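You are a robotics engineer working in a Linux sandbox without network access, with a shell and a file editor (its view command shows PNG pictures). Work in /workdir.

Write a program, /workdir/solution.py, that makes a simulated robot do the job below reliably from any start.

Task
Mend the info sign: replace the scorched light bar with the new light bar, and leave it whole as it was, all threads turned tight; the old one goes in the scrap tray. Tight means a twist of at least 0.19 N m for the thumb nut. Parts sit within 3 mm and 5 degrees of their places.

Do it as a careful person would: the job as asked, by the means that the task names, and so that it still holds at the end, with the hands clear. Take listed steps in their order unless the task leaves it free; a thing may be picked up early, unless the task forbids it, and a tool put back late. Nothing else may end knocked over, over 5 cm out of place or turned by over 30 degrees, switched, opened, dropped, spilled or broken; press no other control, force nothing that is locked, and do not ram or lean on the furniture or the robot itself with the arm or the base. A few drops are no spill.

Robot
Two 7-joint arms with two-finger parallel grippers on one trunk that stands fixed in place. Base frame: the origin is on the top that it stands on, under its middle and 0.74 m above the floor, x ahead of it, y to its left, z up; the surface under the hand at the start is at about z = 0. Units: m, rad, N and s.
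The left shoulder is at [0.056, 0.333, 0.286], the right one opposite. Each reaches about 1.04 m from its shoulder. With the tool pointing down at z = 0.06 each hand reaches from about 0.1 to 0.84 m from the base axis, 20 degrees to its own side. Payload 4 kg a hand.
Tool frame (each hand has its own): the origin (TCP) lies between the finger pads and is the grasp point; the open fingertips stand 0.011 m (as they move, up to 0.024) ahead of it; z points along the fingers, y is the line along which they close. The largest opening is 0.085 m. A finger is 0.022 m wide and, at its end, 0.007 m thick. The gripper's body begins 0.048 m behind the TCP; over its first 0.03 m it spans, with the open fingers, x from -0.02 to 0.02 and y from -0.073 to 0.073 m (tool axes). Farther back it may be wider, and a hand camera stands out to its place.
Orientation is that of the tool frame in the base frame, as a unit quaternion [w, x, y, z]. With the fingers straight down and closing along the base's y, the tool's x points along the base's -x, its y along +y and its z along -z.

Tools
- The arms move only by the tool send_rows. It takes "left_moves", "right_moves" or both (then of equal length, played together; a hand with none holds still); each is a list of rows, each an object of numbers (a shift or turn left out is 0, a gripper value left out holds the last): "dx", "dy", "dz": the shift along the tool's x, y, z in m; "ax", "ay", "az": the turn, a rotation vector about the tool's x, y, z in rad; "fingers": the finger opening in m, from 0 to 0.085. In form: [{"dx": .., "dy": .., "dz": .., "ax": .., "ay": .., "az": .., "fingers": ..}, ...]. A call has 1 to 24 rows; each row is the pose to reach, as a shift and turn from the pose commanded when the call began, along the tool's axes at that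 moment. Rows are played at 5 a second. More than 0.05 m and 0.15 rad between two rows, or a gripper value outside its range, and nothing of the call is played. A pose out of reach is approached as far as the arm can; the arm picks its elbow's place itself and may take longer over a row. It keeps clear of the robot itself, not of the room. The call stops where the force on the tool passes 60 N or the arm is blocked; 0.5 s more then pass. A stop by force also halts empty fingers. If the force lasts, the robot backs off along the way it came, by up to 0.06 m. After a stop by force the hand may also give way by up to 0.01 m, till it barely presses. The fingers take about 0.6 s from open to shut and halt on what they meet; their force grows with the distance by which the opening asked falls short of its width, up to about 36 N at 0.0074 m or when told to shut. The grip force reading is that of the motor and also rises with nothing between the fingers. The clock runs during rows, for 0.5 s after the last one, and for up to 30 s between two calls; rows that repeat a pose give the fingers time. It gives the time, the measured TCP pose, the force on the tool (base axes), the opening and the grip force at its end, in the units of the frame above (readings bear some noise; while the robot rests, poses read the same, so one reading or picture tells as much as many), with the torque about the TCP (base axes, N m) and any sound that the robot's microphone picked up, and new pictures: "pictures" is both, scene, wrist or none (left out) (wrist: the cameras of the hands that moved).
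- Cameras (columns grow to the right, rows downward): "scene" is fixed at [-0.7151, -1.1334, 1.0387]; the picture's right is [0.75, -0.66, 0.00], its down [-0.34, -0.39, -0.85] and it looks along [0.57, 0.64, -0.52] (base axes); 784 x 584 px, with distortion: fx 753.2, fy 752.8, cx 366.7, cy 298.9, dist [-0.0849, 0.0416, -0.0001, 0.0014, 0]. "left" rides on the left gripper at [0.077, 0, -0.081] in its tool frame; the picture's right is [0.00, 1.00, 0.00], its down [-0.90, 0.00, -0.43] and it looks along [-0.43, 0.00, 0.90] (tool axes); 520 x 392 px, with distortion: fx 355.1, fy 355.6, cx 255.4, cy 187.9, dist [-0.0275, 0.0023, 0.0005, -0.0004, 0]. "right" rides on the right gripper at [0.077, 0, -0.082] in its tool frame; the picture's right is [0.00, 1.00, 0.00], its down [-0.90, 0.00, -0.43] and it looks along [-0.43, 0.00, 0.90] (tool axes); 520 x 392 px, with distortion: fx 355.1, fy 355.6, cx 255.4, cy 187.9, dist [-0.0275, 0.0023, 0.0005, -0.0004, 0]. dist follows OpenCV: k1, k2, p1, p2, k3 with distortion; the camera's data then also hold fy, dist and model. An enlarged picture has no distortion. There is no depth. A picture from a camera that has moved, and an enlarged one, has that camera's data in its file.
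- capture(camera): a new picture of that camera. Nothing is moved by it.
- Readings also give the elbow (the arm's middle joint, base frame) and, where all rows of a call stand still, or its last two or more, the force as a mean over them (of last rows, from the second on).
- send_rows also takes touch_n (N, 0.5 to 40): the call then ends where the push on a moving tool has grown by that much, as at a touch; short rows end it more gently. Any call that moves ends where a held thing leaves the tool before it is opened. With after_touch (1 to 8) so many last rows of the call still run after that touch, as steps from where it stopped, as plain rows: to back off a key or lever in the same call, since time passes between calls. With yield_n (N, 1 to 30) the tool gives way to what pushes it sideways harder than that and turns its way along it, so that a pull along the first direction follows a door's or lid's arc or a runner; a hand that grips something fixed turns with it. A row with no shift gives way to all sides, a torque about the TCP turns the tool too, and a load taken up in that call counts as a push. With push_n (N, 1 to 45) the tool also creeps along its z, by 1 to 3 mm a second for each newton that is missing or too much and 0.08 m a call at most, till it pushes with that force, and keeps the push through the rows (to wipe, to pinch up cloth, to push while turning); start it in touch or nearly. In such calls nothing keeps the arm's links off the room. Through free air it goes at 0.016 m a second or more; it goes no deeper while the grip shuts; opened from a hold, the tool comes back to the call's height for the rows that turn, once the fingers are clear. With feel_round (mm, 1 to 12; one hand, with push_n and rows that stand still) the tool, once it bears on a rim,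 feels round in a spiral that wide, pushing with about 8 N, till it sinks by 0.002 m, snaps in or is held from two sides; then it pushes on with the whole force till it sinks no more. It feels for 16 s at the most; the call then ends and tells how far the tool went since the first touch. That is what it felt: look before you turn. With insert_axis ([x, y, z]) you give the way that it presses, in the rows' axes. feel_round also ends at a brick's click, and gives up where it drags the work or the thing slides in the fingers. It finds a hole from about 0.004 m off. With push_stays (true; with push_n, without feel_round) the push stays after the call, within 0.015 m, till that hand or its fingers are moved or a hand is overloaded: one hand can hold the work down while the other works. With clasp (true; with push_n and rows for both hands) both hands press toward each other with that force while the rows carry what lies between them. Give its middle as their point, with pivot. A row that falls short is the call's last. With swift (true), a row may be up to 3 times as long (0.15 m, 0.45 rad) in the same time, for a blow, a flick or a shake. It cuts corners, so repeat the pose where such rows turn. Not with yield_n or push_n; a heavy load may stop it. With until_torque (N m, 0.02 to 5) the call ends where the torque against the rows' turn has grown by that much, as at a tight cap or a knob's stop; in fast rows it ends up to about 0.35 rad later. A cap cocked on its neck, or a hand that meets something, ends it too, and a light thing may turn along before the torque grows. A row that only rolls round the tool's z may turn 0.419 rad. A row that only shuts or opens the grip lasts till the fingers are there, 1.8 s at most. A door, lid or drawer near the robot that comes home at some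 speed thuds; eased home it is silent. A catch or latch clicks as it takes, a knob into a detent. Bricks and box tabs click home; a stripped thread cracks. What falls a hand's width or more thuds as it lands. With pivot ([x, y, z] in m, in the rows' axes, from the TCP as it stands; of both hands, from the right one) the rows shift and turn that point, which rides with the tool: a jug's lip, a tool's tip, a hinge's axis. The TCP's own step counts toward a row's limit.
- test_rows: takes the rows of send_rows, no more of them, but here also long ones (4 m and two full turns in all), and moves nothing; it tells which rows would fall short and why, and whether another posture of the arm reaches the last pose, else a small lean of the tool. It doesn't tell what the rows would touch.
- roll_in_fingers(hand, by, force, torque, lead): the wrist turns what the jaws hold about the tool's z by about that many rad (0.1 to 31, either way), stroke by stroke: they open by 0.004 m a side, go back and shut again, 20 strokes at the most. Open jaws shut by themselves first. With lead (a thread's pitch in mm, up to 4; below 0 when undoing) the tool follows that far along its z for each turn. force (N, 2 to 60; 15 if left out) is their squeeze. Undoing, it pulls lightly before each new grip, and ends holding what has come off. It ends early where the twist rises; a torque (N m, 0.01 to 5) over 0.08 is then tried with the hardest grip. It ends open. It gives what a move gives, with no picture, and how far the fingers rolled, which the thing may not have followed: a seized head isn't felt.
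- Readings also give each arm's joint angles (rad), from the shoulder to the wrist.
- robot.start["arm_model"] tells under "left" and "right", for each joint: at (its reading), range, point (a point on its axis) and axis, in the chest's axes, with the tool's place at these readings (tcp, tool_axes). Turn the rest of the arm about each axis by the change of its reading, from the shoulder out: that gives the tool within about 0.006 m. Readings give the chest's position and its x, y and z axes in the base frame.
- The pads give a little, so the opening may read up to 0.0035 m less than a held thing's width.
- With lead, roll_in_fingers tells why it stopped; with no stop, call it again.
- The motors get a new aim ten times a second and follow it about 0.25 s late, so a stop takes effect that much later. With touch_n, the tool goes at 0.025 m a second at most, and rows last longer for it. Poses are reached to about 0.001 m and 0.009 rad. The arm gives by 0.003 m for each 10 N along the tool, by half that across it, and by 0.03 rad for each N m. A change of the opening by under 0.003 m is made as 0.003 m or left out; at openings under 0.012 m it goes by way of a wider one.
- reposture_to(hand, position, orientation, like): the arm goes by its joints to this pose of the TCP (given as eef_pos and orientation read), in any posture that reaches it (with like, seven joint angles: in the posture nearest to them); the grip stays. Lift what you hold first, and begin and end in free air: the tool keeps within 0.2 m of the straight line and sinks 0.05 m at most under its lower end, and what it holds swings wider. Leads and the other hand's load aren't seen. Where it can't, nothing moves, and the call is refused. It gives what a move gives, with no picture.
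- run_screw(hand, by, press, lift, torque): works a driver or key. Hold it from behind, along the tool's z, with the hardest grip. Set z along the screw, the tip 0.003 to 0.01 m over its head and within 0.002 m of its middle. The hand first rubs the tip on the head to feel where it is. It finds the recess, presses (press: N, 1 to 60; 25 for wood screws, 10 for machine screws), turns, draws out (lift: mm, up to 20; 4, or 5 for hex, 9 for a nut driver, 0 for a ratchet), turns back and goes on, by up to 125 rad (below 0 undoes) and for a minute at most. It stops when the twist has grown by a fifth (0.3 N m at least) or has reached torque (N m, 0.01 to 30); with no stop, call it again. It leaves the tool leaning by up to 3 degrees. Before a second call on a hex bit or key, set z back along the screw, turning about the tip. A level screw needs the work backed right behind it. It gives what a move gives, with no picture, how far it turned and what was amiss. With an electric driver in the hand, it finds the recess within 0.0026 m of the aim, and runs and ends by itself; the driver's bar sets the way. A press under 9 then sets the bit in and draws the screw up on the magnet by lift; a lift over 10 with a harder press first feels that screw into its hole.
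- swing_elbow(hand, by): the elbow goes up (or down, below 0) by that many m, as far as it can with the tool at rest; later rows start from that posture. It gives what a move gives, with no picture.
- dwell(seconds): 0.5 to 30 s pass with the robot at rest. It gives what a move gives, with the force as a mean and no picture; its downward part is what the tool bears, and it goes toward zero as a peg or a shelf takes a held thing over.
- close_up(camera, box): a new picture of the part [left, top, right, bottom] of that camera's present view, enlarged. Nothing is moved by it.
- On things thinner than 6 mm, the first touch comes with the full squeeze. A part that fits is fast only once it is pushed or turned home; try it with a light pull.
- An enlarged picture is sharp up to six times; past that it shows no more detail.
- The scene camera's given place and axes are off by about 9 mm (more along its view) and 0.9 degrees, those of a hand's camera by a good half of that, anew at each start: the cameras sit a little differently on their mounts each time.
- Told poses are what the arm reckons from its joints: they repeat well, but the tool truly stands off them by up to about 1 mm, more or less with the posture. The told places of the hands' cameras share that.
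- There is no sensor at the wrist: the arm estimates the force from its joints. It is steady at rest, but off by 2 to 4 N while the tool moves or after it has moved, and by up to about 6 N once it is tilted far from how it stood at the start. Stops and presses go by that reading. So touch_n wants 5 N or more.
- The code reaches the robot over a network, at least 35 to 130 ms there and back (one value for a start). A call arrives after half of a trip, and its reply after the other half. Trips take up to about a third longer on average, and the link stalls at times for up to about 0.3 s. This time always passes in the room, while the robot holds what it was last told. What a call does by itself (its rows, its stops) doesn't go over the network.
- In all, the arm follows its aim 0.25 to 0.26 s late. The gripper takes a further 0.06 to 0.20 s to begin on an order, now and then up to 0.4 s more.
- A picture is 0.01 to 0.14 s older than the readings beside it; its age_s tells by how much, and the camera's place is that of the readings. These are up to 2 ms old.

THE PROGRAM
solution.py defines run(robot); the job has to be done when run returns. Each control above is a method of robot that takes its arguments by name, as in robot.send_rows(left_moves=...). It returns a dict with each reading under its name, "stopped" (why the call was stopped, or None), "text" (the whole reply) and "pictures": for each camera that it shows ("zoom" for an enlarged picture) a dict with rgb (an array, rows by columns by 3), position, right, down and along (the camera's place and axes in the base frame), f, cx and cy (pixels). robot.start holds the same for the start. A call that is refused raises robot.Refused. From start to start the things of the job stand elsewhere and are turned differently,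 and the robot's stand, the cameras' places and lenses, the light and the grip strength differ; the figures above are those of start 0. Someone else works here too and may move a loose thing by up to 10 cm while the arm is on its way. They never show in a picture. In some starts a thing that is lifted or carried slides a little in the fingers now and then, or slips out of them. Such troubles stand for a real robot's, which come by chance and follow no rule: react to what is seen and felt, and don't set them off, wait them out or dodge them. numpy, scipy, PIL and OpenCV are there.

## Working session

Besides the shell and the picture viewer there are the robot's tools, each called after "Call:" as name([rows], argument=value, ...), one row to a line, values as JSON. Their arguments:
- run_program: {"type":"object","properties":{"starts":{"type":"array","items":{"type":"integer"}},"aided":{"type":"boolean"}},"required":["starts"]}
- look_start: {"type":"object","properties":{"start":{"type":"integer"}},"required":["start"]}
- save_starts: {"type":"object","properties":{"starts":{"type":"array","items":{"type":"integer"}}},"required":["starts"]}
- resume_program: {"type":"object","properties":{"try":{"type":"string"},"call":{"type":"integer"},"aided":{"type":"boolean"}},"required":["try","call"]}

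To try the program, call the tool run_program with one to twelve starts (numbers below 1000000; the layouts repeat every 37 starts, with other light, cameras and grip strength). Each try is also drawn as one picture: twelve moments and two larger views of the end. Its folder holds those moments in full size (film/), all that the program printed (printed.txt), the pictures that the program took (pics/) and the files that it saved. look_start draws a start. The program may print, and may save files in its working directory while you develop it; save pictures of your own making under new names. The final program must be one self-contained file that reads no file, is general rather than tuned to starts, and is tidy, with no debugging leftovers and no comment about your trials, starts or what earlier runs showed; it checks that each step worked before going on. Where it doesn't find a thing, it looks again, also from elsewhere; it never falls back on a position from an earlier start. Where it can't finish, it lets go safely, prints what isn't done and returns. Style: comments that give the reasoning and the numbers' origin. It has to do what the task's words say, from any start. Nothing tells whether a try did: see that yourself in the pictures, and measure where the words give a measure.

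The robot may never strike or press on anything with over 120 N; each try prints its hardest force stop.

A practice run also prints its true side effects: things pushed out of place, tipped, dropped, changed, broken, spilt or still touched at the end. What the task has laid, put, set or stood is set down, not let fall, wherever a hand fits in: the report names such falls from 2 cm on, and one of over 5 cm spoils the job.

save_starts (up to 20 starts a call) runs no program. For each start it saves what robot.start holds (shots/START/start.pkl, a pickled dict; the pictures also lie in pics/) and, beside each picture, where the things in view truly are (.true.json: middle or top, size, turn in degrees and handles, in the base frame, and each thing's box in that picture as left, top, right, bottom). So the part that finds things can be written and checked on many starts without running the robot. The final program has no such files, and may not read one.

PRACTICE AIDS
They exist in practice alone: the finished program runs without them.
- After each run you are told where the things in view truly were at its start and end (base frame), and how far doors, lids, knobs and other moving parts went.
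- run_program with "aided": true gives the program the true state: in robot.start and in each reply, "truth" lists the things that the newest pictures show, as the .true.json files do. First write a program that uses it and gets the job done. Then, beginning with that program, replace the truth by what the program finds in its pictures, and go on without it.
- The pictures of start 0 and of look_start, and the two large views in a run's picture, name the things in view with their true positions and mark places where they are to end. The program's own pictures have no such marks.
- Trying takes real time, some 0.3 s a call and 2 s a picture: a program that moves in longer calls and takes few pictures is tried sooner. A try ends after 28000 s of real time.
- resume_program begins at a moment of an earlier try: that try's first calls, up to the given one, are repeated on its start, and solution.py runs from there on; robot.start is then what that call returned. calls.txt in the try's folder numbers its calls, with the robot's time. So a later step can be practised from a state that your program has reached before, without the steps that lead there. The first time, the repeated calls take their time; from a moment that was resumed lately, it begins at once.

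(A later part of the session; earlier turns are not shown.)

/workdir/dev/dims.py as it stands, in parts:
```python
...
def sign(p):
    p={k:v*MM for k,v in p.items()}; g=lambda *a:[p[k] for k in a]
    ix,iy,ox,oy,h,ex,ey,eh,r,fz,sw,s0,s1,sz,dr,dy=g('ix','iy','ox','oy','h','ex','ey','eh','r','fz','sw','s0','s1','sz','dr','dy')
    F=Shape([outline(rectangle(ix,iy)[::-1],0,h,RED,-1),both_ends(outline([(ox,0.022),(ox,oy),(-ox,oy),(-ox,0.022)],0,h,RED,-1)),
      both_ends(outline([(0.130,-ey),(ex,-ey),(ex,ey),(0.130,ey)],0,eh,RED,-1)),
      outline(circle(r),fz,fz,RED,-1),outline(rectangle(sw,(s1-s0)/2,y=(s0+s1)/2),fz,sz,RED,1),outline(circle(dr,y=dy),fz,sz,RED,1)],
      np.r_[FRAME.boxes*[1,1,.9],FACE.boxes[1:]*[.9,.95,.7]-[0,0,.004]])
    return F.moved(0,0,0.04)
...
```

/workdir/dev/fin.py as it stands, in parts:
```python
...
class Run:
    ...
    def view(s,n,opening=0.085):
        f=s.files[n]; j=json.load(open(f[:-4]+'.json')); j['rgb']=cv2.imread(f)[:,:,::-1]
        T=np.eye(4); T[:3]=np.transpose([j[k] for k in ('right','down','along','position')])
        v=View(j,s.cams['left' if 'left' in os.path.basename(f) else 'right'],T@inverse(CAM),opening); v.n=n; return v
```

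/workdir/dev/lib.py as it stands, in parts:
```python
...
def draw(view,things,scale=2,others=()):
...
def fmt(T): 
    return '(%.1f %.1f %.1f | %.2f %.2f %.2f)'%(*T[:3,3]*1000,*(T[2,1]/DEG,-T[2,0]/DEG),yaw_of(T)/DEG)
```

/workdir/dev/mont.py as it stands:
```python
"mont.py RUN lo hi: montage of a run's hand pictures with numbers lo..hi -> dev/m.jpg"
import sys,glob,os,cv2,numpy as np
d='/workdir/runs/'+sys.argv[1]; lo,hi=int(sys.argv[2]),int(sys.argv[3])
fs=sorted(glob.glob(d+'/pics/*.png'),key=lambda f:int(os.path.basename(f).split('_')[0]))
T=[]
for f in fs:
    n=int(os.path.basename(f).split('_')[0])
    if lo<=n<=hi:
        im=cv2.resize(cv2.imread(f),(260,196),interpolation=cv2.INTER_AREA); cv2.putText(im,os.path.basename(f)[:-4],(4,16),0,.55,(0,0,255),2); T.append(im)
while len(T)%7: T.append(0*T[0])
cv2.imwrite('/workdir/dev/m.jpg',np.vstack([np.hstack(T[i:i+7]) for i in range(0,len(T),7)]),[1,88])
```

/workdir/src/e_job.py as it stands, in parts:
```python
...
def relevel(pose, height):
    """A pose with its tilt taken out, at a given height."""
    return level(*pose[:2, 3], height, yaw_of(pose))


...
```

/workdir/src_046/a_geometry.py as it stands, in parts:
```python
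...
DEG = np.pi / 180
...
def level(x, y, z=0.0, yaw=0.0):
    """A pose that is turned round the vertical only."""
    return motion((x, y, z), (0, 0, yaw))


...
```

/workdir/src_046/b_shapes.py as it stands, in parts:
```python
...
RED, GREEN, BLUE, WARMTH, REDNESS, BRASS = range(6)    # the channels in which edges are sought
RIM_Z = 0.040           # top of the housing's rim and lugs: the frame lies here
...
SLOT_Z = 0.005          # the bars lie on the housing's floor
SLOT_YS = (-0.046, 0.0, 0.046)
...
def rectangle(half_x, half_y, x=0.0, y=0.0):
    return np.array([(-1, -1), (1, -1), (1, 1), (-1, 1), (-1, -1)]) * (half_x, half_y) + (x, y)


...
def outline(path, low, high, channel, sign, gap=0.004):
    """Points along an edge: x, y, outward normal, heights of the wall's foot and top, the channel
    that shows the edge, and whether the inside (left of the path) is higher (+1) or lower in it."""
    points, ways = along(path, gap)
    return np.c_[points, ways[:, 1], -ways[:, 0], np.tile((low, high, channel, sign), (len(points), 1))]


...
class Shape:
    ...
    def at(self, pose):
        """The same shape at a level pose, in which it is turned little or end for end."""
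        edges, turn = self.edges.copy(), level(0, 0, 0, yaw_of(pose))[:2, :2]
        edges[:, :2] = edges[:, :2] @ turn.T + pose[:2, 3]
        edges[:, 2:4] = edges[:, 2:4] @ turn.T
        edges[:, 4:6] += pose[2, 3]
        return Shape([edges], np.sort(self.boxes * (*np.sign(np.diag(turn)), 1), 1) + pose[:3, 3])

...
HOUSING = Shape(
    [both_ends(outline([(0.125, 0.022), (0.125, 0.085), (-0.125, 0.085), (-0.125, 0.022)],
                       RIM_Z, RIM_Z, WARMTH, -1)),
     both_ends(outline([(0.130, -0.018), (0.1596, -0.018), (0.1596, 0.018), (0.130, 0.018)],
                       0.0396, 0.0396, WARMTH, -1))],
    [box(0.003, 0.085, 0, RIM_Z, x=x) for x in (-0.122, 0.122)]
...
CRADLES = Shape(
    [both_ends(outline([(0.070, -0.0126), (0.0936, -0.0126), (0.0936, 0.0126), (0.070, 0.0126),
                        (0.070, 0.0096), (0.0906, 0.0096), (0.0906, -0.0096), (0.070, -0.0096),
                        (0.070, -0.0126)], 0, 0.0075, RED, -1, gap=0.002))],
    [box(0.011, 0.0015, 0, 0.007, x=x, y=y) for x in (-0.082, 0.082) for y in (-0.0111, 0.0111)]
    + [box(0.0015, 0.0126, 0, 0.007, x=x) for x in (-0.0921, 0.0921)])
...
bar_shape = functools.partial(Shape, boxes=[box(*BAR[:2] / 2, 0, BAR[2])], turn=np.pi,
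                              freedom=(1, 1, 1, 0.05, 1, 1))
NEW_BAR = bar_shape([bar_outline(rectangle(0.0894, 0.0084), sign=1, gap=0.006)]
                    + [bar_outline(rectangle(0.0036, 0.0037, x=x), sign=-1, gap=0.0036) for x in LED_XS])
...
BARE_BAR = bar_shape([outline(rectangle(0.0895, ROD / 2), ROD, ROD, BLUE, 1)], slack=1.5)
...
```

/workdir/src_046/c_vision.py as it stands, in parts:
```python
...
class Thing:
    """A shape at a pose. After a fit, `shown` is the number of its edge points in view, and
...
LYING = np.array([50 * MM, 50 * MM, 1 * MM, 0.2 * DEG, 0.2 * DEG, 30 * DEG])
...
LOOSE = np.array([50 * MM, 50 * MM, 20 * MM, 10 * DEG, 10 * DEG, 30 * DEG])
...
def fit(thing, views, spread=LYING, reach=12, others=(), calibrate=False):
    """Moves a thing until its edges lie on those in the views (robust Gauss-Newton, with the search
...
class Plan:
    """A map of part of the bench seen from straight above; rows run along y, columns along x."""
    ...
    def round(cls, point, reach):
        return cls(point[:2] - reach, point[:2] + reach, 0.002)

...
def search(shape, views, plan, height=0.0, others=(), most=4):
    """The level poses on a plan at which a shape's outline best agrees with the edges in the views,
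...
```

View /workdir/dev/m.jpg

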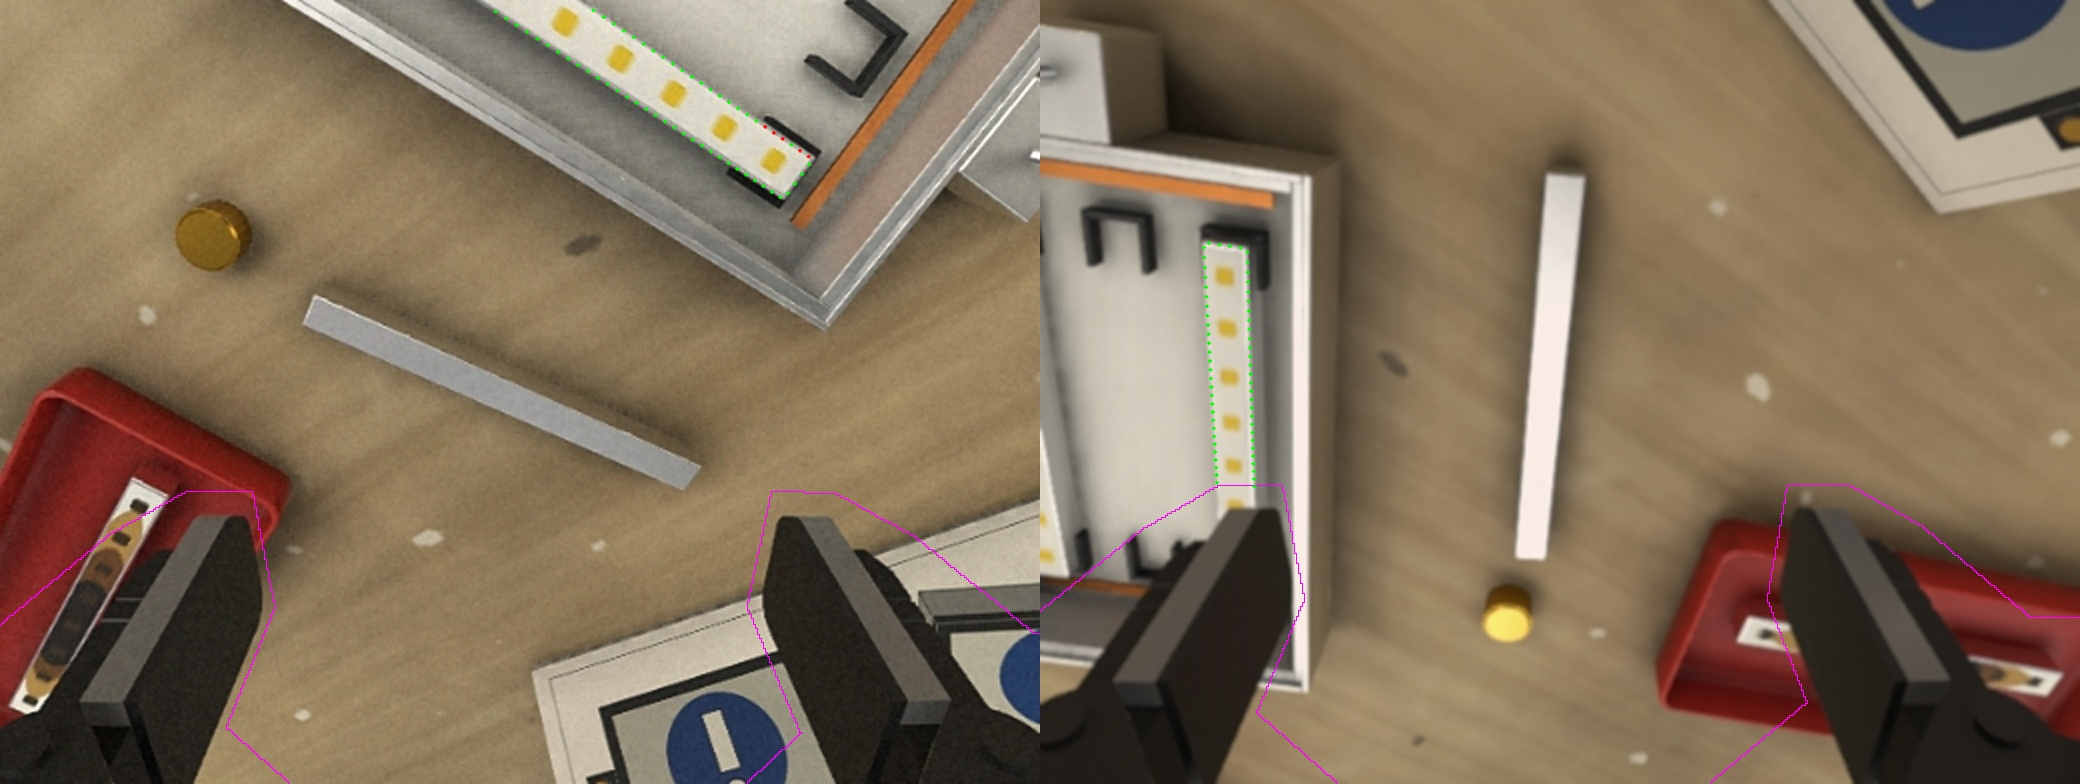

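```bash
cd /workdir/dev; cat > t219.py <<'EOF'
from fin import *
R=Run('062_start219')
sp=relevel(R.sign.pose,0)
others=[Thing(HOUSING,sp)]+[Thing(NEW_BAR,sp@level(0,y,SLOT_Z)) for y in (-0.046,0.046)]
far=[R.view(n) for n in (422,425,431)]
G=[]
for shape in (NEW_BAR,BARE_BAR):
  for h in (0,RIM_Z/2,RIM_Z):
    for p in search(shape,far,Plan.round(np.array([0.42,-0.01]),0.25),h,others,most=8):
        x=fit(Thing(shape,p),far,LOOSE,6,others); x.h=h; G.append(x)
G.sort(key=merit,reverse=True)
for x in G[:10]: print(fmt(x.pose),x.shape is NEW_BAR,x.h,'%.2f'%x.support,x.shown)
ims=[]
vs=[R.view(n) for n in (436,441)]
for g in G[:4]:
    f=fit(Thing(BARE_BAR,g.pose),vs,LOOSE,20,others); print(fmt(f.pose),f.support,f.shown)
    f2=fit(Thing(NEW_BAR,g.pose),vs,LOOSE,20,others); print('   new',fmt(f2.pose),f2.support,f2.shown)
    if not ims: ims+=[draw(v,[f]) for v in vs]
cv2.imwrite('/workdir/dev/m.jpg',np.hstack(ims)[:,:,::-1])
EOF
python t219.py
```

```text
(420.7 -11.1 0.1 | 0.07 -0.90 30.34) False 0 0.95 294
(323.1 87.1 5.6 | 0.03 1.27 25.64) True 0.02 1.00 184
(421.0 -12.2 -1.8 | 0.12 -0.20 29.50) False 0.02 0.85 294
(421.1 -12.2 -1.7 | 0.11 -0.32 29.44) False 0.04 0.84 294
(276.8 200.3 25.2 | -0.04 0.99 25.86) False 0.02 0.85 214
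(277.9 200.9 25.0 | -0.07 0.51 25.71) False 0.04 0.84 216
(329.2 90.3 18.5 | -0.01 -2.54 24.98) False 0.02 0.70 294
(393.8 -238.2 26.3 | 0.05 1.78 111.74) False 0.02 0.74 224
(603.0 52.8 -12.0 | -0.00 0.02 80.69) False 0 0.64 286
(316.5 150.1 37.2 | -0.19 -0.25 25.62) False 0.04 0.63 286
(421.5 -11.8 -1.5 | 0.12 -2.02 29.58) 0.6020408163265306 196
   new (420.2 -12.8 -2.4 | 0.08 -0.08 29.55) 0.24806201550387597 258
(323.2 86.4 4.8 | 0.09 0.68 25.74) 1.0 119
   new (323.6 87.0 6.0 | 0.03 0.01 25.51) 0.9874213836477987 159
(421.5 -11.8 -1.5 | 0.15 -2.01 29.58) 0.6020408163265306 196
   new (420.2 -12.8 -2.4 | 0.11 -0.09 29.55) 0.24806201550387597 258
(421.5 -11.8 -1.5 | 0.14 -2.01 29.58) 0.6020408163265306 196
   new (420.2 -12.8 -2.4 | 0.11 -0.09 29.56) 0.24806201550387597 258
```

View /workdir/dev/m2.jpg

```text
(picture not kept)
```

View /workdir/dev/m.jpg

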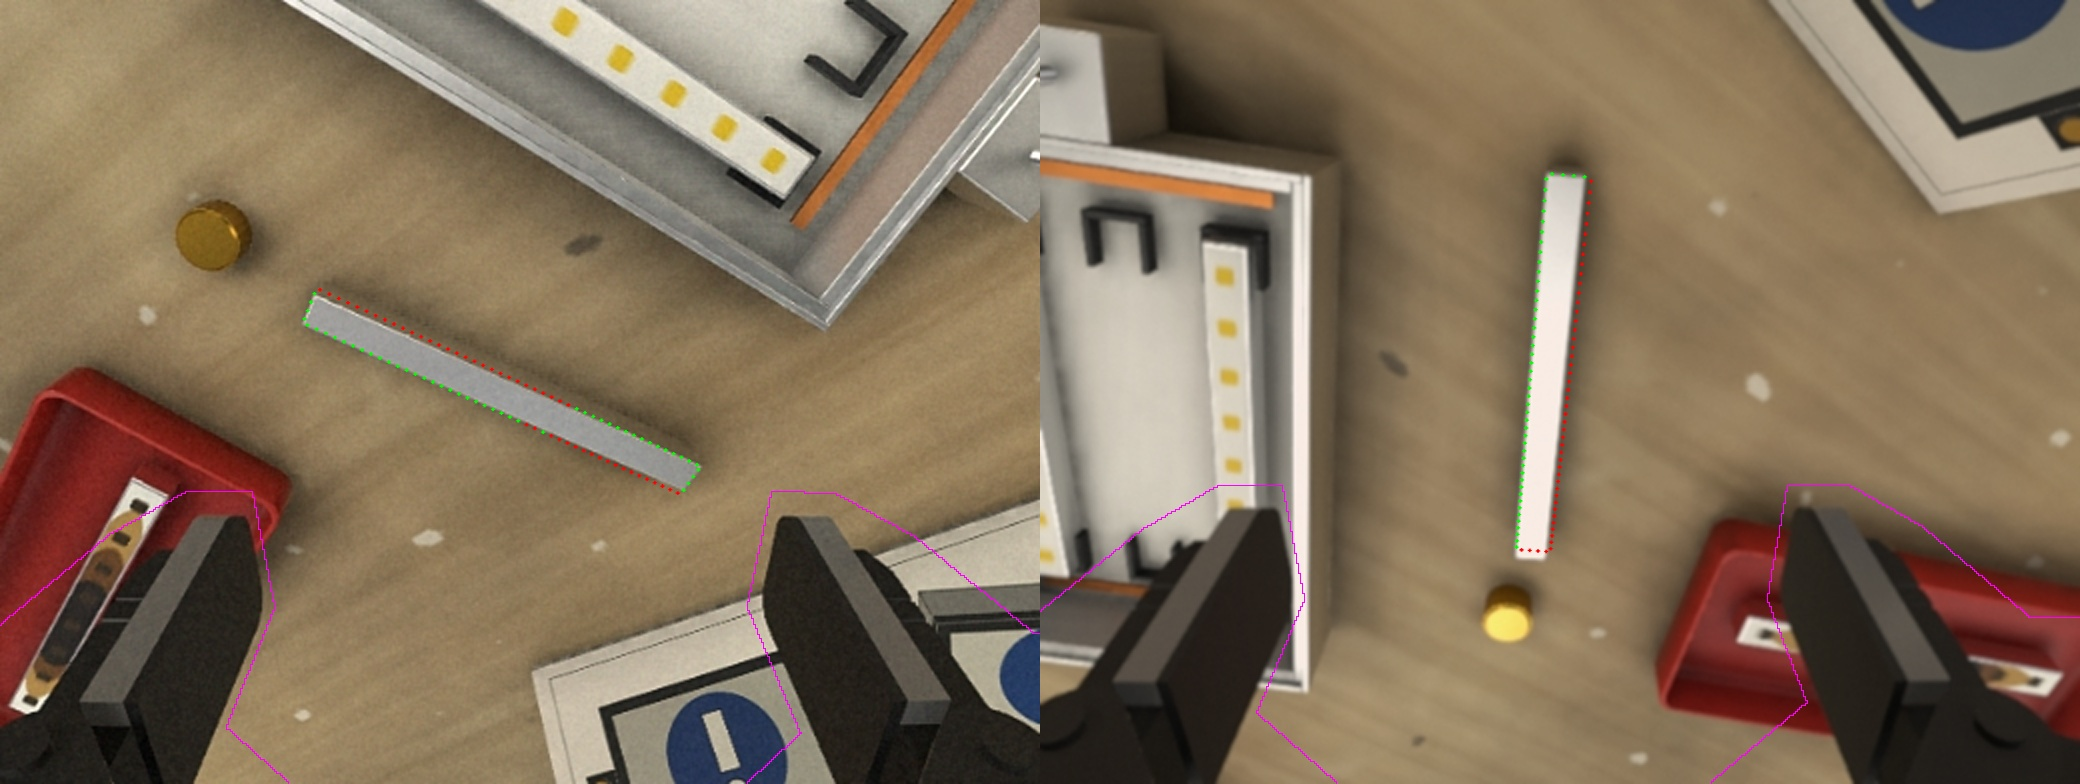

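```bash
cd /workdir/dev; cat > t219.py <<'EOF'
from fin import *
R=Run('062_start219')
sp=relevel(R.sign.pose,0)
others=[Thing(HOUSING,sp)]
side=level(0.4207,-0.0111,0,30.3*DEG)
far=[R.view(n) for n in (359,365,367)]
G=[fit(Thing(BARE_BAR,p),far,LOOSE,6,others) for p in search(BARE_BAR,far,Plan.round(np.array([0.25,-0.15]),0.15),0,others,most=3)]
back=max(G,key=merit).pose; print(fmt(back))
pairs=[(back,(372,378)),(back,(382,388)),(back,(391,393))]+[(side,p) for p in ((436,441),(495,500),(515,517),(558,564),(610,615),(669,674),(711,716),(764,769),(780,785),(787,791),(793,795))]
def mk(w,h,slack=1.5,ch=BLUE,sg=1): return bar_shape([outline(rectangle(0.0895,w/2),h,h,ch,sg)],slack=slack)
for pose,ns in pairs:
    vs=[R.view(n) for n in ns]; out=''
    for w,h in ((0.0135,0.018),(0.014,0.018),(0.0145,0.018),(0.015,0.018),(0.0165,0.0165),(0.017,0.015),(0.0175,0.015),(0.018,0.015)):
        f=fit(Thing(mk(w,h),pose),vs,LOOSE,20,others); out+=' %.2f(%4.1f)'%(f.support,f.pose[2,3]*1000)
    print(ns,out)
EOF
python t219.py
```

```text
(200.4 -221.5 -5.0 | -0.07 -0.42 89.55)
(372, 378)  0.52(-0.7) 0.52(-1.2) 0.52(-1.8) 0.75(-2.8) 0.98(-2.9) 0.98(-1.8) 0.98(-1.7) 0.98(-2.3)
(382, 388)  0.54(-4.0) 0.54(-4.0) 0.55(-4.0) 0.68(-3.9) 1.00(-2.8) 1.00(-1.3) 1.00(-1.3) 0.96(-1.3)
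(391, 393)  0.67(25.5) 0.69(21.6) 0.68(19.0) 0.74(14.9) 0.98( 1.3) 1.00(-0.1) 1.00(-2.8) 1.00(-5.5)
(436, 441)  1.00( 0.5) 1.00( 0.3) 1.00(-0.0) 1.00(-0.6) 0.60(-1.5) 0.55(-0.5) 0.52(-1.0) 0.49(-1.5)
(495, 500)  0.98(-1.0) 0.98(-0.9) 0.98(-1.0) 0.96(-1.7) 0.70(-1.6) 0.74(-1.0) 0.71(-1.7) 0.71(-2.2)
(515, 517)  1.00(-1.1) 1.00(-1.4) 1.00(-1.4) 1.00(-1.8) 0.54(-0.3) 0.54( 1.2) 0.53( 1.2) 0.51(-7.2)
(558, 564)  0.96( 3.2) 0.99( 2.1) 1.00( 1.5) 1.00(-0.1) 0.63(-3.2) 0.59(-2.0) 0.59(-4.2) 0.56(-5.4)
(610, 615)  0.95( 5.7) 0.99( 0.2) 1.00(-0.6) 1.00(-1.0) 0.69( 0.7) 0.69(-10.8) 0.65(-12.4) 0.52(-24.0)
(669, 674)  1.00(-2.0) 1.00(-2.3) 1.00(-2.3) 0.98(-2.5) 0.65(-1.6) 0.81(-1.7) 0.69(-3.1) 0.69(-3.7)
(711, 716)  0.97(-1.4) 0.98(-1.2) 1.00(-1.3) 1.00(-2.0) 0.68(-3.3) 0.80(-2.3) 0.70(-4.4) 0.70(-5.4)
(764, 769)  1.00( 0.4) 1.00( 0.1) 1.00( 0.0) 1.00(-0.4) 0.61(-1.9) 0.52(-1.3) 0.53(-2.1) 0.54(-2.9)
(780, 785)  0.97( 4.0) 1.00( 0.7) 1.00( 0.1) 1.00( 0.0) 0.72( 1.8) 0.74(-14.0) 0.63(-21.6) 0.53(-25.2)
(787, 791)  1.00(-0.7) 1.00(-0.7) 1.00(-0.6) 1.00(-0.6) 0.61( 0.4) 0.56( 1.7) 0.55( 1.6) 0.47( 2.5)
(793, 795)  1.00( 3.0) 1.00(-0.3) 1.00(-3.2) 0.98(-7.1) 0.71(-18.0) 0.66(-17.8) 0.64(-19.3) 0.77(-35.0)
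```

```bash
cd /workdir/dev; cat > t219b.py <<'EOF'
from fin import *
R=Run('062_start219')
sp=relevel(R.sign.pose,0)
bars=[Thing(NEW_BAR,sp@level(0,y,SLOT_Z)) for y in (-0.046,0.046)]
shape=sum((CRADLES.at(level(0, y, SLOT_Z)) for y in SLOT_YS), HOUSING)
ims=[]
for ns in ((279,),(279,281),(323,),(323,325),(342,),(342,344),(281,),(325,),(344,)):
    vs=[R.view(n) for n in ns]
    f=fit(Thing(shape,sp),vs,LYING,12,bars); print(ns,fmt(f.pose),'%.2f'%f.support,f.shown)
    if ns==(323,325): ims=[draw(v,[f],others=bars) for v in vs]
cv2.imwrite('/workdir/dev/m.jpg',np.hstack(ims)[:,:,::-1])
EOF
python t219b.py; sed -n 279,345p ../runs/062_start219/calls.txt | tr '\n' ';'; cat ../runs/062_start213/printed.txt
```

```text
(279,) (303.5 128.7 0.5 | -0.01 -0.23 -154.32) 0.87 447
(279, 281) (303.3 128.8 0.3 | -0.06 -0.24 -154.31) 0.83 786
(323,) (303.8 127.8 0.2 | 0.03 -0.20 -154.32) 0.87 444
(323, 325) (303.6 128.3 -0.2 | -0.12 -0.16 -154.16) 0.63 787
(342,) (303.1 128.9 0.6 | -0.01 -0.25 -154.34) 0.86 455
(342, 344) (303.2 128.7 0.4 | 0.02 -0.29 -154.36) 0.80 802
(281,) (303.3 129.0 0.0 | 0.03 -0.01 -154.25) 0.80 343
(325,) (303.4 128.7 0.0 | 0.01 -0.02 -154.30) 0.81 345
(344,) (303.4 128.5 -0.1 | 0.03 -0.02 -154.31) 0.82 343
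279 647.6 s send_rows;280 647.7 s capture;281 648.5 s send_rows;282 651.5 s reposture_to;283 654.3 s reposture_to;284 658.0 s reposture_to;285 661.8 s reposture_to;286 661.9 s capture;287 664.8 s reposture_to;288 667.5 s reposture_to;289 670.3 s reposture_to;290 673.1 s reposture_to;291 675.8 s reposture_to;292 675.9 s capture;293 678.5 s reposture_to;294 678.6 s capture;295 685.2 s reposture_to;296 685.2 s capture;297 686.4 s send_rows;298 686.4 s capture;299 687.2 s send_rows;300 692.1 s reposture_to;301 692.1 s capture;302 693.1 s send_rows;303 693.2 s capture;304 694.4 s send_rows;305 696.3 s send_rows;306 697.2 s send_rows;307 698.4 s send_rows;308 699.5 s send_rows;309 700.5 s send_rows;310 702.0 s send_rows;311 708.4 s reposture_to;312 709.6 s reposture_to;313 709.7 s capture;314 712.7 s reposture_to;315 715.7 s reposture_to;316 718.6 s reposture_to;317 726.3 s reposture_to;318 726.4 s capture;319 728.7 s reposture_to;320 728.8 s capture;321 737.2 s reposture_to;322 740.3 s reposture_to;323 744.0 s reposture_to;324 747.7 s reposture_to;325 747.7 s capture;326 750.6 s reposture_to;327 753.6 s reposture_to;328 756.3 s reposture_to;329 759.2 s reposture_to;330 762.8 s reposture_to;331 762.9 s capture;332 763.9 s swing_elbow;333 766.4 s reposture_to;334 766.5 s capture;335 769.4 s reposture_to;336 772.4 s reposture_to;337 775.2 s reposture_to;338 778.0 s reposture_to;339 780.8 s reposture_to;340 780.8 s capture;341 786.0 s reposture_to;342 787.7 s reposture_to;343 787.8 s capture;344 788.9 s send_rows;345 789.0 s capture;Setback: the frame didn't go into its place.
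Setback: the frame isn't where it was.
Setback: the thumb nut slipped out of the fingers.
A thumb nut is tight: it bore 0.53 N m.
A thumb nut is tight: it bore 0.52 N m.
The sign is mended.
```

View /workdir/dev/m.jpg

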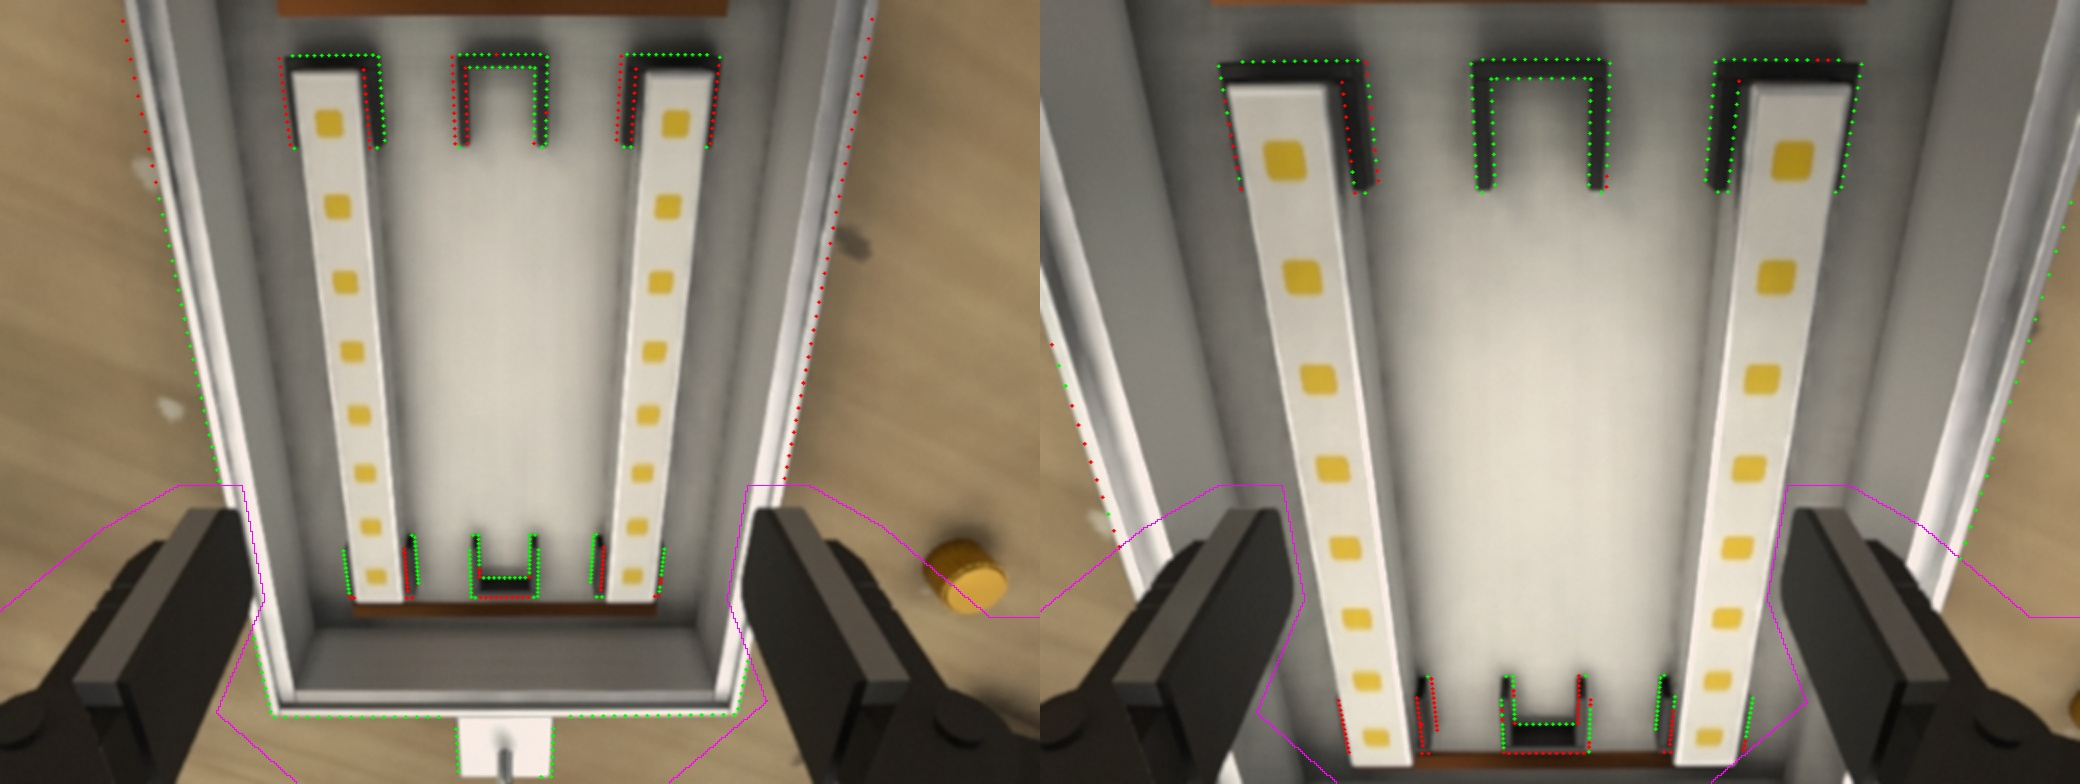

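```bash
cd /workdir; cat src/d_arm.py
```

```text
# ---------------------------------------------------------------- the arms
# Lengths and limits are those of the robot's arm model. The right arm mirrors the left one.

SHOULDER = np.array([0.06, 0.33, 0.286])
UPPER_ARM, FOREARM, HAND = 0.4208, 0.3144, 0.3095
CRANK = 0.012           # the upper arm lies this far beside the shoulder and the forearm
JOINT_ENDS = np.array([3.054, 2.199, 3.054, 2.531, 3.054, 2.042, 3.054])
OPEN = 0.085            # the largest opening
CRUISE = 0.085          # things are carried this high: the sign with its nuts stands 0.061 high
DIP = 0.017             # how far a swing by the joints may sink under that, which leaves 7 mm
SHORTFALL = 0.004       # fingers that touch something this near to their aim still get a grip
ROLL_STEP = 0.41        # the most that a row may roll round the tool's z
ROW_KEYS = ("dx", "dy", "dz", "ax", "ay", "az")


class Trouble(Exception):
    """Something went otherwise than planned. The step is looked at afresh and tried again."""


# Reckoning on a blank picture or an empty choice fails with one of the other two. That too must end
# in another try or in letting go safely.
SETBACKS = (Trouble, ValueError, cv2.error)


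def pointing_down(x, y, z, yaw, tilt=0.0):
    """A tool pose whose camera looks along `yaw`. A tilt above zero leans the wrist that way too,
    which lifts the camera."""
    return level(x, y, z, yaw) @ motion(turn=(0, np.pi + tilt, 0))


def aimed_at(point, height, yaw, tilt):
    """The tool pose, at a height, whose camera has a point in the middle of its picture."""
    tool = pointing_down(0, 0, height, yaw, tilt)
    eye, ray = apply(tool, (0.077, 0, -0.082)), tool[:3, :3] @ (-0.43, 0, 0.90)    # as it is mounted
    return shifted(tool, point - eye - ray * (point[2] - eye[2]) / ray[2])


def turns(axis, angles):
    return Rotation.from_rotvec(np.outer(angles, np.eye(3)[axis])).as_matrix()


def gap_to_line(points, start, end):
    way = end - start
    share = np.sum((points - start) * way, -1) / np.sum(way * way, -1)
    return length(points - start - np.clip(share, 0, 1)[..., None] * way)


def hand_balls(opening):
    """Balls (x, y, z in the tool's frame, radius) that stand for fingers, knuckles, wrist, camera."""
    tip = finger_reach(opening) - 0.004
    half = [(x, opening / 2 + 0.004, tip, 0.004) for x in (-0.007, 0.007)]
    half += [(0, opening / 2 + 0.006, tip - 0.025, 0.011), (0, 0.03 + 0.27 * opening, -0.062, 0.024)]
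    wrist = [(0, 0, -back, 0.05) for back in (0.11, 0.17, 0.24, HAND)]
    return np.r_[half, np.multiply(half, (1, -1, 1, 1)), wrist, [(0.08, 0, -0.095, 0.035)]]


class Room:
    """What the arms keep clear of, besides each other."""

    # The arms' columns, and the foot and pole of the mast between them: two ends and a radius. The
    # robot itself keeps a wider berth round the upper part of a column.
    POSTS = [(SHOULDER * (1, side, low), SHOULDER * (1, side, 1), radius)
             for side in (1, -1) for low, radius in ((0, 0.055), (0.5, 0.078))] + [
        (np.zeros(3), 0.09 * UP, 0.07), (0.09 * UP, np.array([-0.15, 0, 0.9]), 0.04)]

    def __init__(self):
        self.leaflet = None

    def lowest_flight(self):
        """Until it is known where the leaflet stands, everything passes over its top."""
        return CRUISE - DIP if self.leaflet else SHEET_TOP + 0.04

    def gaps(self, points, things=()):
        """The distance from each point to the posts, the leaflet and some things on the bench."""
        gaps = np.min([gap_to_line(points, *ends) - radius for *ends, radius in self.POSTS], 0)
        if self.leaflet:
            x, y, z = np.moveaxis(apply(inverse(self.leaflet.pose), points), -1, 0)
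            before = (z * SHEET_LEAN - y * SHEET_TOP) / np.hypot(SHEET_LEAN, SHEET_TOP)
            outside = np.max([abs(x) - SHEET_WIDTH / 2, before, y - SHEET_FOOT, z - SHEET_TOP], 0)
            gaps = np.minimum(gaps, outside - 0.01)
        low = points[..., 2] < 0.15
        for thing in things:
            gaps[low] = np.minimum(gaps[low], thing.gaps(points[low]))
        return gaps


class Arm:
    """One arm with its hand and camera. The robot keeps an arm clear of itself but not of the room,
    so postures are worked out here and checked before they are asked for."""

    def __init__(self, robot, name, room):
        self.robot, self.name, self.room = robot, name, room
        self.side = 1 if name == "left" else -1
        self.mirror = np.diag([1.0, self.side, 1.0, 1.0])
        self.shoulder = SHOULDER * (1, self.side, 1)
        self.camera, self.other = Camera(), None
        self.resting = self.postures(pointing_down(0.2, self.side * 0.62, 0.45, -self.side * np.pi / 2))[0]
        self.load, self.hold = None, None    # the part in the fingers, and its pose in the tool's frame
        self.shunned = []                    # poses that it failed to get to
        self.pressed = False                 # whether a push or drag has taken its aim off the tool
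        self.read(robot.start)

    def read(self, reply):
        w, x, y, z = reply[self.name + "_orientation"]
        self.pose = motion(reply[self.name + "_eef_pos"], Rotation.from_quat([x, y, z, w]).as_rotvec())
        self.joints = np.array(reply[self.name + "_joint angles"])
        self.force = np.array(reply[self.name + "_contact_force"])
        self.torque = np.array(reply[self.name + "_wrist_torque"])
        self.opening = reply[self.name + "_grip_width"]
        if self.load:
            self.load.pose = self.pose @ self.hold

    def bearing(self, point):
        """The direction in which a point lies from the shoulder."""
        x, y = point[:2] - self.shoulder[:2]
        return np.arctan2(y, x)

    # ---- reckoning

    def postures(self, tools):
        """Joint angles that reach some tool poses with the elbow straight up."""
        tools = self.mirror @ np.reshape(tools, (-1, 4, 4)) @ self.mirror
        out = tools[:, :3, 3] - HAND * tools[:, :3, 2] - SHOULDER
        bearing = np.arctan2(out[:, 1], out[:, 0])
        bend = np.arccos(np.clip((length(out) ** 2 - UPPER_ARM ** 2 - FOREARM ** 2)
                                 / (2 * UPPER_ARM * FOREARM), -1, 1))
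        lean = (np.arctan2(length(out[:, :2]), out[:, 2])
                - np.arctan2(FOREARM * np.sin(bend), UPPER_ARM + FOREARM * np.cos(bend)))
        wrist = turns(1, -lean - bend) @ turns(2, -bearing) @ tools[:, :3, :3]
        sign = np.where(wrist[:, 0, 2] < 0, -1, 1)    # of two ways, the one that rolls the forearm less
        return np.c_[-bearing, lean, 0 * lean, bend,
                     np.arctan2(sign * wrist[:, 1, 2], sign * wrist[:, 0, 2]),
                     sign * np.arccos(np.clip(wrist[:, 2, 2], -1, 1)),
                     np.arctan2(-sign * wrist[:, 2, 1], sign * wrist[:, 2, 0])]

    def chain(self, joints):
        """Elbows, wrists and tool poses at some joint angles."""
        q = np.reshape(joints, (-1, 7)).T
        upper = turns(2, -q[0]) @ turns(1, q[1])
        fore = upper @ turns(2, q[2]) @ turns(1, q[3])
        elbows = SHOULDER + upper @ (0, CRANK, UPPER_ARM)
        wrists = elbows + fore @ (0, -CRANK, FOREARM)
        tools = np.tile(np.eye(4), (len(elbows), 1, 1))
        tools[:, :3, :3] = fore @ turns(2, q[4]) @ turns(1, q[5]) @ turns(2, q[6] - np.pi)
        tools[:, :3, 3] = wrists + HAND * tools[:, :3, 2]
        return elbows @ self.mirror[:3, :3], wrists @ self.mirror[:3, :3], self.mirror @ tools @ self.mirror

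    def clearance(self, joints, balls, other_joints, things=(), floor=-np.inf):
        """For each posture, the least gap between anything else and the forearm or balls that ride
        with the tool."""
        elbows, wrists, tools = self.chain(joints)
        points = np.einsum("nij,mj->nmi", tools[:, :3, :3], balls[:, :3]) + tools[:, None, :3, 3]
        own = np.minimum(gap_to_line(points, self.shoulder, elbows[:, None]) - 0.05, points[..., 2] - floor)
        points = np.concatenate([points, np.linspace(elbows, wrists, 5, axis=1)], 1)
        elbow, wrist, tool = (place[0] for place in self.other.chain(other_joints))
        limbs = [(self.other.shoulder, elbow, 0.075), (elbow, wrist, 0.06), (wrist, tool[:3, 3], 0.12)]
        gaps = np.min([self.room.gaps(points, things)]
                      + [gap_to_line(points, *ends) - radius for *ends, radius in limbs], 0)
        return np.minimum(np.min(own - balls[:, 3], 1), np.min(gaps - np.r_[balls[:, 3], [0.045] * 5], 1))

    def strain(self, tools, opening, things=(), lifts=(0,)):
        """How awkward it is to be at each tool pose and at some heights straight over it: 0 for
        comfortable, about 1 at a joint's end or next to an obstacle, infinite for impossible.
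        Comfort means 0.35 rad and 2 cm to spare; the last 0.06 rad are left for corrections."""
        tools, balls = np.reshape(tools, (-1, 4, 4)), hand_balls(opening)
        total, first = np.zeros(len(tools)), self.postures(tools)
        floor = np.where(balls[:, 3] > 0.02, 0, -np.inf)    # only the fingers come close to the bench
        for lift in lifts:
            able = np.flatnonzero(np.isfinite(total))
            if not len(able):
                break
            joints = self.postures(raised(tools[able], lift))
            spare = np.minimum(np.min(JOINT_ENDS - abs(joints), 1), (joints[:, 3] - 0.15) / 2)
            spare[np.max(abs(joints - first[able]), 1) > 1.2] = 0    # the wrist would have to flip
            gap = np.full(len(able), -1.0)
            if np.any(spare > 0.06):
                gap[spare > 0.06] = self.clearance(joints[spare > 0.06], balls, self.other.resting, things, floor)
            cost = (np.maximum(1 - spare / 0.35, 0) ** 2 + np.maximum(1 - gap / 0.02, 0) ** 2
                    + 0.5 * np.maximum(1 - abs(joints[:, 5]) / 0.35, 0) ** 2)    # a straight wrist
            total[able] = np.maximum(total[able], np.where(gap > 0, cost, np.inf))
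        for pose in self.shunned:
            total += 2 * (length(tools[:, :2, 3] - pose[:2, 3]) < 0.05) * (tools[:, :3, 0] @ pose[:3, 0] > 0.9)
        return total

    def effort(self, tools):
        """The longest way that a joint has to go to each tool pose, in rad."""
        return np.max(abs(self.postures(tools) - self.joints), 1)

    def route(self, goal):
        """The shortest clear chain of postures to a pose, by up to two stops in the open."""
        stops = [self.joints, self.postures(goal)[0]]
        for near, far, swing, reach, height in itertools.product(
                stops[:2], stops[:2], (0, -0.35, 0.35), (0.32, 0.5), (0.14, 0.22, 0.33, 0.48)):
            ahead = self.postures(pointing_down(*self.shoulder[:2] + (reach, 0), height, 0))[0]
            stops.append(np.r_[near[0] + swing, ahead[1:6], far[6]])
        over_ends = self.postures([raised(end, height) for end in (self.pose, goal) for height in (0.08, 0.2)])
        stops += [joints for joints in over_ends if np.all(abs(joints) < JOINT_ENDS - 0.05) and joints[3] > 0.2]
        balls, floor = hand_balls(self.opening), self.room.lowest_flight()
        if self.load:
            corners = apply(self.hold, self.load.shape.corners())
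            balls = np.r_[balls, np.c_[corners, np.zeros(len(corners))]]

        def least_gap(joints):
            return self.clearance(joints, balls, self.other.joints, floor=floor).min()

        enough = min(0.01, least_gap(stops[:2]) - 0.003)
        clear = functools.cache(lambda a, b: least_gap(np.linspace(stops[a], stops[b], 40)) > enough)

        def distance(way):
            return sum(length(stops[a] - stops[b]) for a, b in zip(way, way[1:]))

        for count in range(3):
            ways = [(0, *between, 1) for between in itertools.permutations(range(2, len(stops)), count)]
            for way in sorted(ways, key=distance):
                if all(map(clear, way, way[1:])):
                    return [stops[index] for index in way]
        self.fail(goal, "finds no clear way")

    # ---- moving

    def command(self, call, **arguments):
        """Makes a call that moves this arm, and returns why it was stopped or refused, if it was."""
        try:
            reply = call(**arguments)
        except self.robot.Refused as refusal:
            return str(refusal)
        self.read(reply)
        if self.load and self.opening < self.load.width - 0.005:    # the pads give by 3.5 mm at most
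            part, self.load = self.load, None
            part.lost = True
            raise Trouble(f"the {part.name} slipped out of the fingers")
        return reply["stopped"]

    def send(self, rows, **options):
        self.pressed |= "push_n" in options
        return self.command(self.robot.send_rows, **{self.name + "_moves": rows}, **options)

    def reposture(self, tool, joints):
        """Goes by the joints to a tool pose, in the posture nearest to the given one."""
        self.pressed = False
        x, y, z, w = Rotation.from_matrix(tool[:3, :3]).as_quat().tolist()
        return self.command(self.robot.reposture_to, hand=self.name, position=tool[:3, 3].tolist(),
                            orientation=[w, x, y, z], like=joints.tolist())

    def settle(self):
        """A push leaves the aim some mm beside the tool, and rows count from the aim. Going to where
        the tool already is brings the two together."""
        if self.pressed:
            self.reposture(self.pose, self.joints)

    def grip(self, opening):
        if abs(opening - self.opening) > 0.002:
            self.send([{"fingers": float(opening)}])

    def slide(self, goal, step=0.04, **options):
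        """Goes straight to a pose. Returns True if a touch or a stop ended the move before that.
        The rows keep under the robot's limits: 0.05 m and 0.15 rad each, and 24 to a call."""
        while True:
            way = step_between(self.pose, goal)
            count = int(max(length(way[:3]) / step, length(way[3:]) / 0.13)) + 1
            rows = [dict(zip(ROW_KEYS, (way * k / count).tolist())) for k in range(1, min(count, 24) + 1)]
            if self.send(rows, **options):
                return True
            if count <= 24:
                if not self.pressed:
                    self.check_arrival(goal)
                return False

    def check_arrival(self, goal):
        """Rows that fall short aren't reported as a stop. The limits are some five times the
        arm's usual miss."""
        miss = step_between(self.pose, goal)
        if length(miss[:3]) > 0.006 or length(miss[3:]) > 0.05:
            self.fail(goal, "fell short of its aim")

    def fail(self, goal, how):
        """Notes a pose that wasn't reached, so that the next try prefers another."""
        self.shunned.append(goal)
        raise Trouble(f"the {self.name} arm {how}")

    def approach(self, goal, step=0.04):
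        """Goes straight to a pose, slowly enough to stop at anything that is in the way. The force
        that counts as a touch is twice the error of its reading."""
        if self.slide(goal, step, touch_n=8) and length(self.pose[:3, 3] - goal[:3, 3]) > SHORTFALL:
            self.fail(goal, "met something on its way")

    def lowest_point(self):
        balls = hand_balls(self.opening)
        lowest = np.min(apply(self.pose, balls[:, :3])[:, 2] - balls[:, 3])
        if self.load:
            lowest = min(lowest, apply(self.load.pose, self.load.shape.corners())[:, 2].min())
        return lowest

    def rise(self):
        """Goes straight up until the hand and its load are clear of all that lies on the bench."""
        lacking = self.room.lowest_flight() + DIP - self.lowest_point()
        if lacking > 0.005:
            self.slide(raised(self.pose, lacking))

    def travel(self, goal):
        """Goes to a pose in the open, and arrives with the elbow up."""
        self.rise()
        if abs(self.joints[2]) > 0.3:    # long rolls swing the elbow out, and the way back would dip
            self.command(self.robot.swing_elbow, hand=self.name, by=0.3)
        stops = self.route(goal)
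        for start, end in zip(stops, stops[1:]):
            # Wide swings are made in parts, or the tool would stray too far from the straight line.
            count = int(np.max(abs(end - start) / (1.2, 1.2, 2.5, 2.5, 1.5, 0.8, 2.5))) + 1
            for joints in np.linspace(start, end, count + 1)[1:]:
                if self.reposture(self.chain(joints)[2][0], joints):
                    self.fail(goal, "couldn't go its way")
        self.check_arrival(goal)

    def rest(self):
        """Waits high up on its own side, where it is out of the other arm's way."""
        goal = self.chain(np.r_[self.resting[:6], np.clip(self.joints[6], -2, 2)])[2][0]
        if length(self.pose[:3, 3] - goal[:3, 3]) > 0.02:
            self.travel(goal)

    def look(self):
        picture = self.robot.capture(camera=self.name)["pictures"][self.name]
        return View(picture, self.camera, self.pose, self.opening)


def roll(angle, sink=0.0, step=ROLL_STEP):
    """Rows that roll the tool round its z, while it goes `sink` along it."""
    count = int(abs(angle) / step) + 1
    return [{"az": float(angle * k / count), "dz": float(sink * k / count)} for k in range(1, count + 1)]
```

```bash
cd /workdir/dev; python mont.py 062_start213 315 470
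```

```text
(no output)
```

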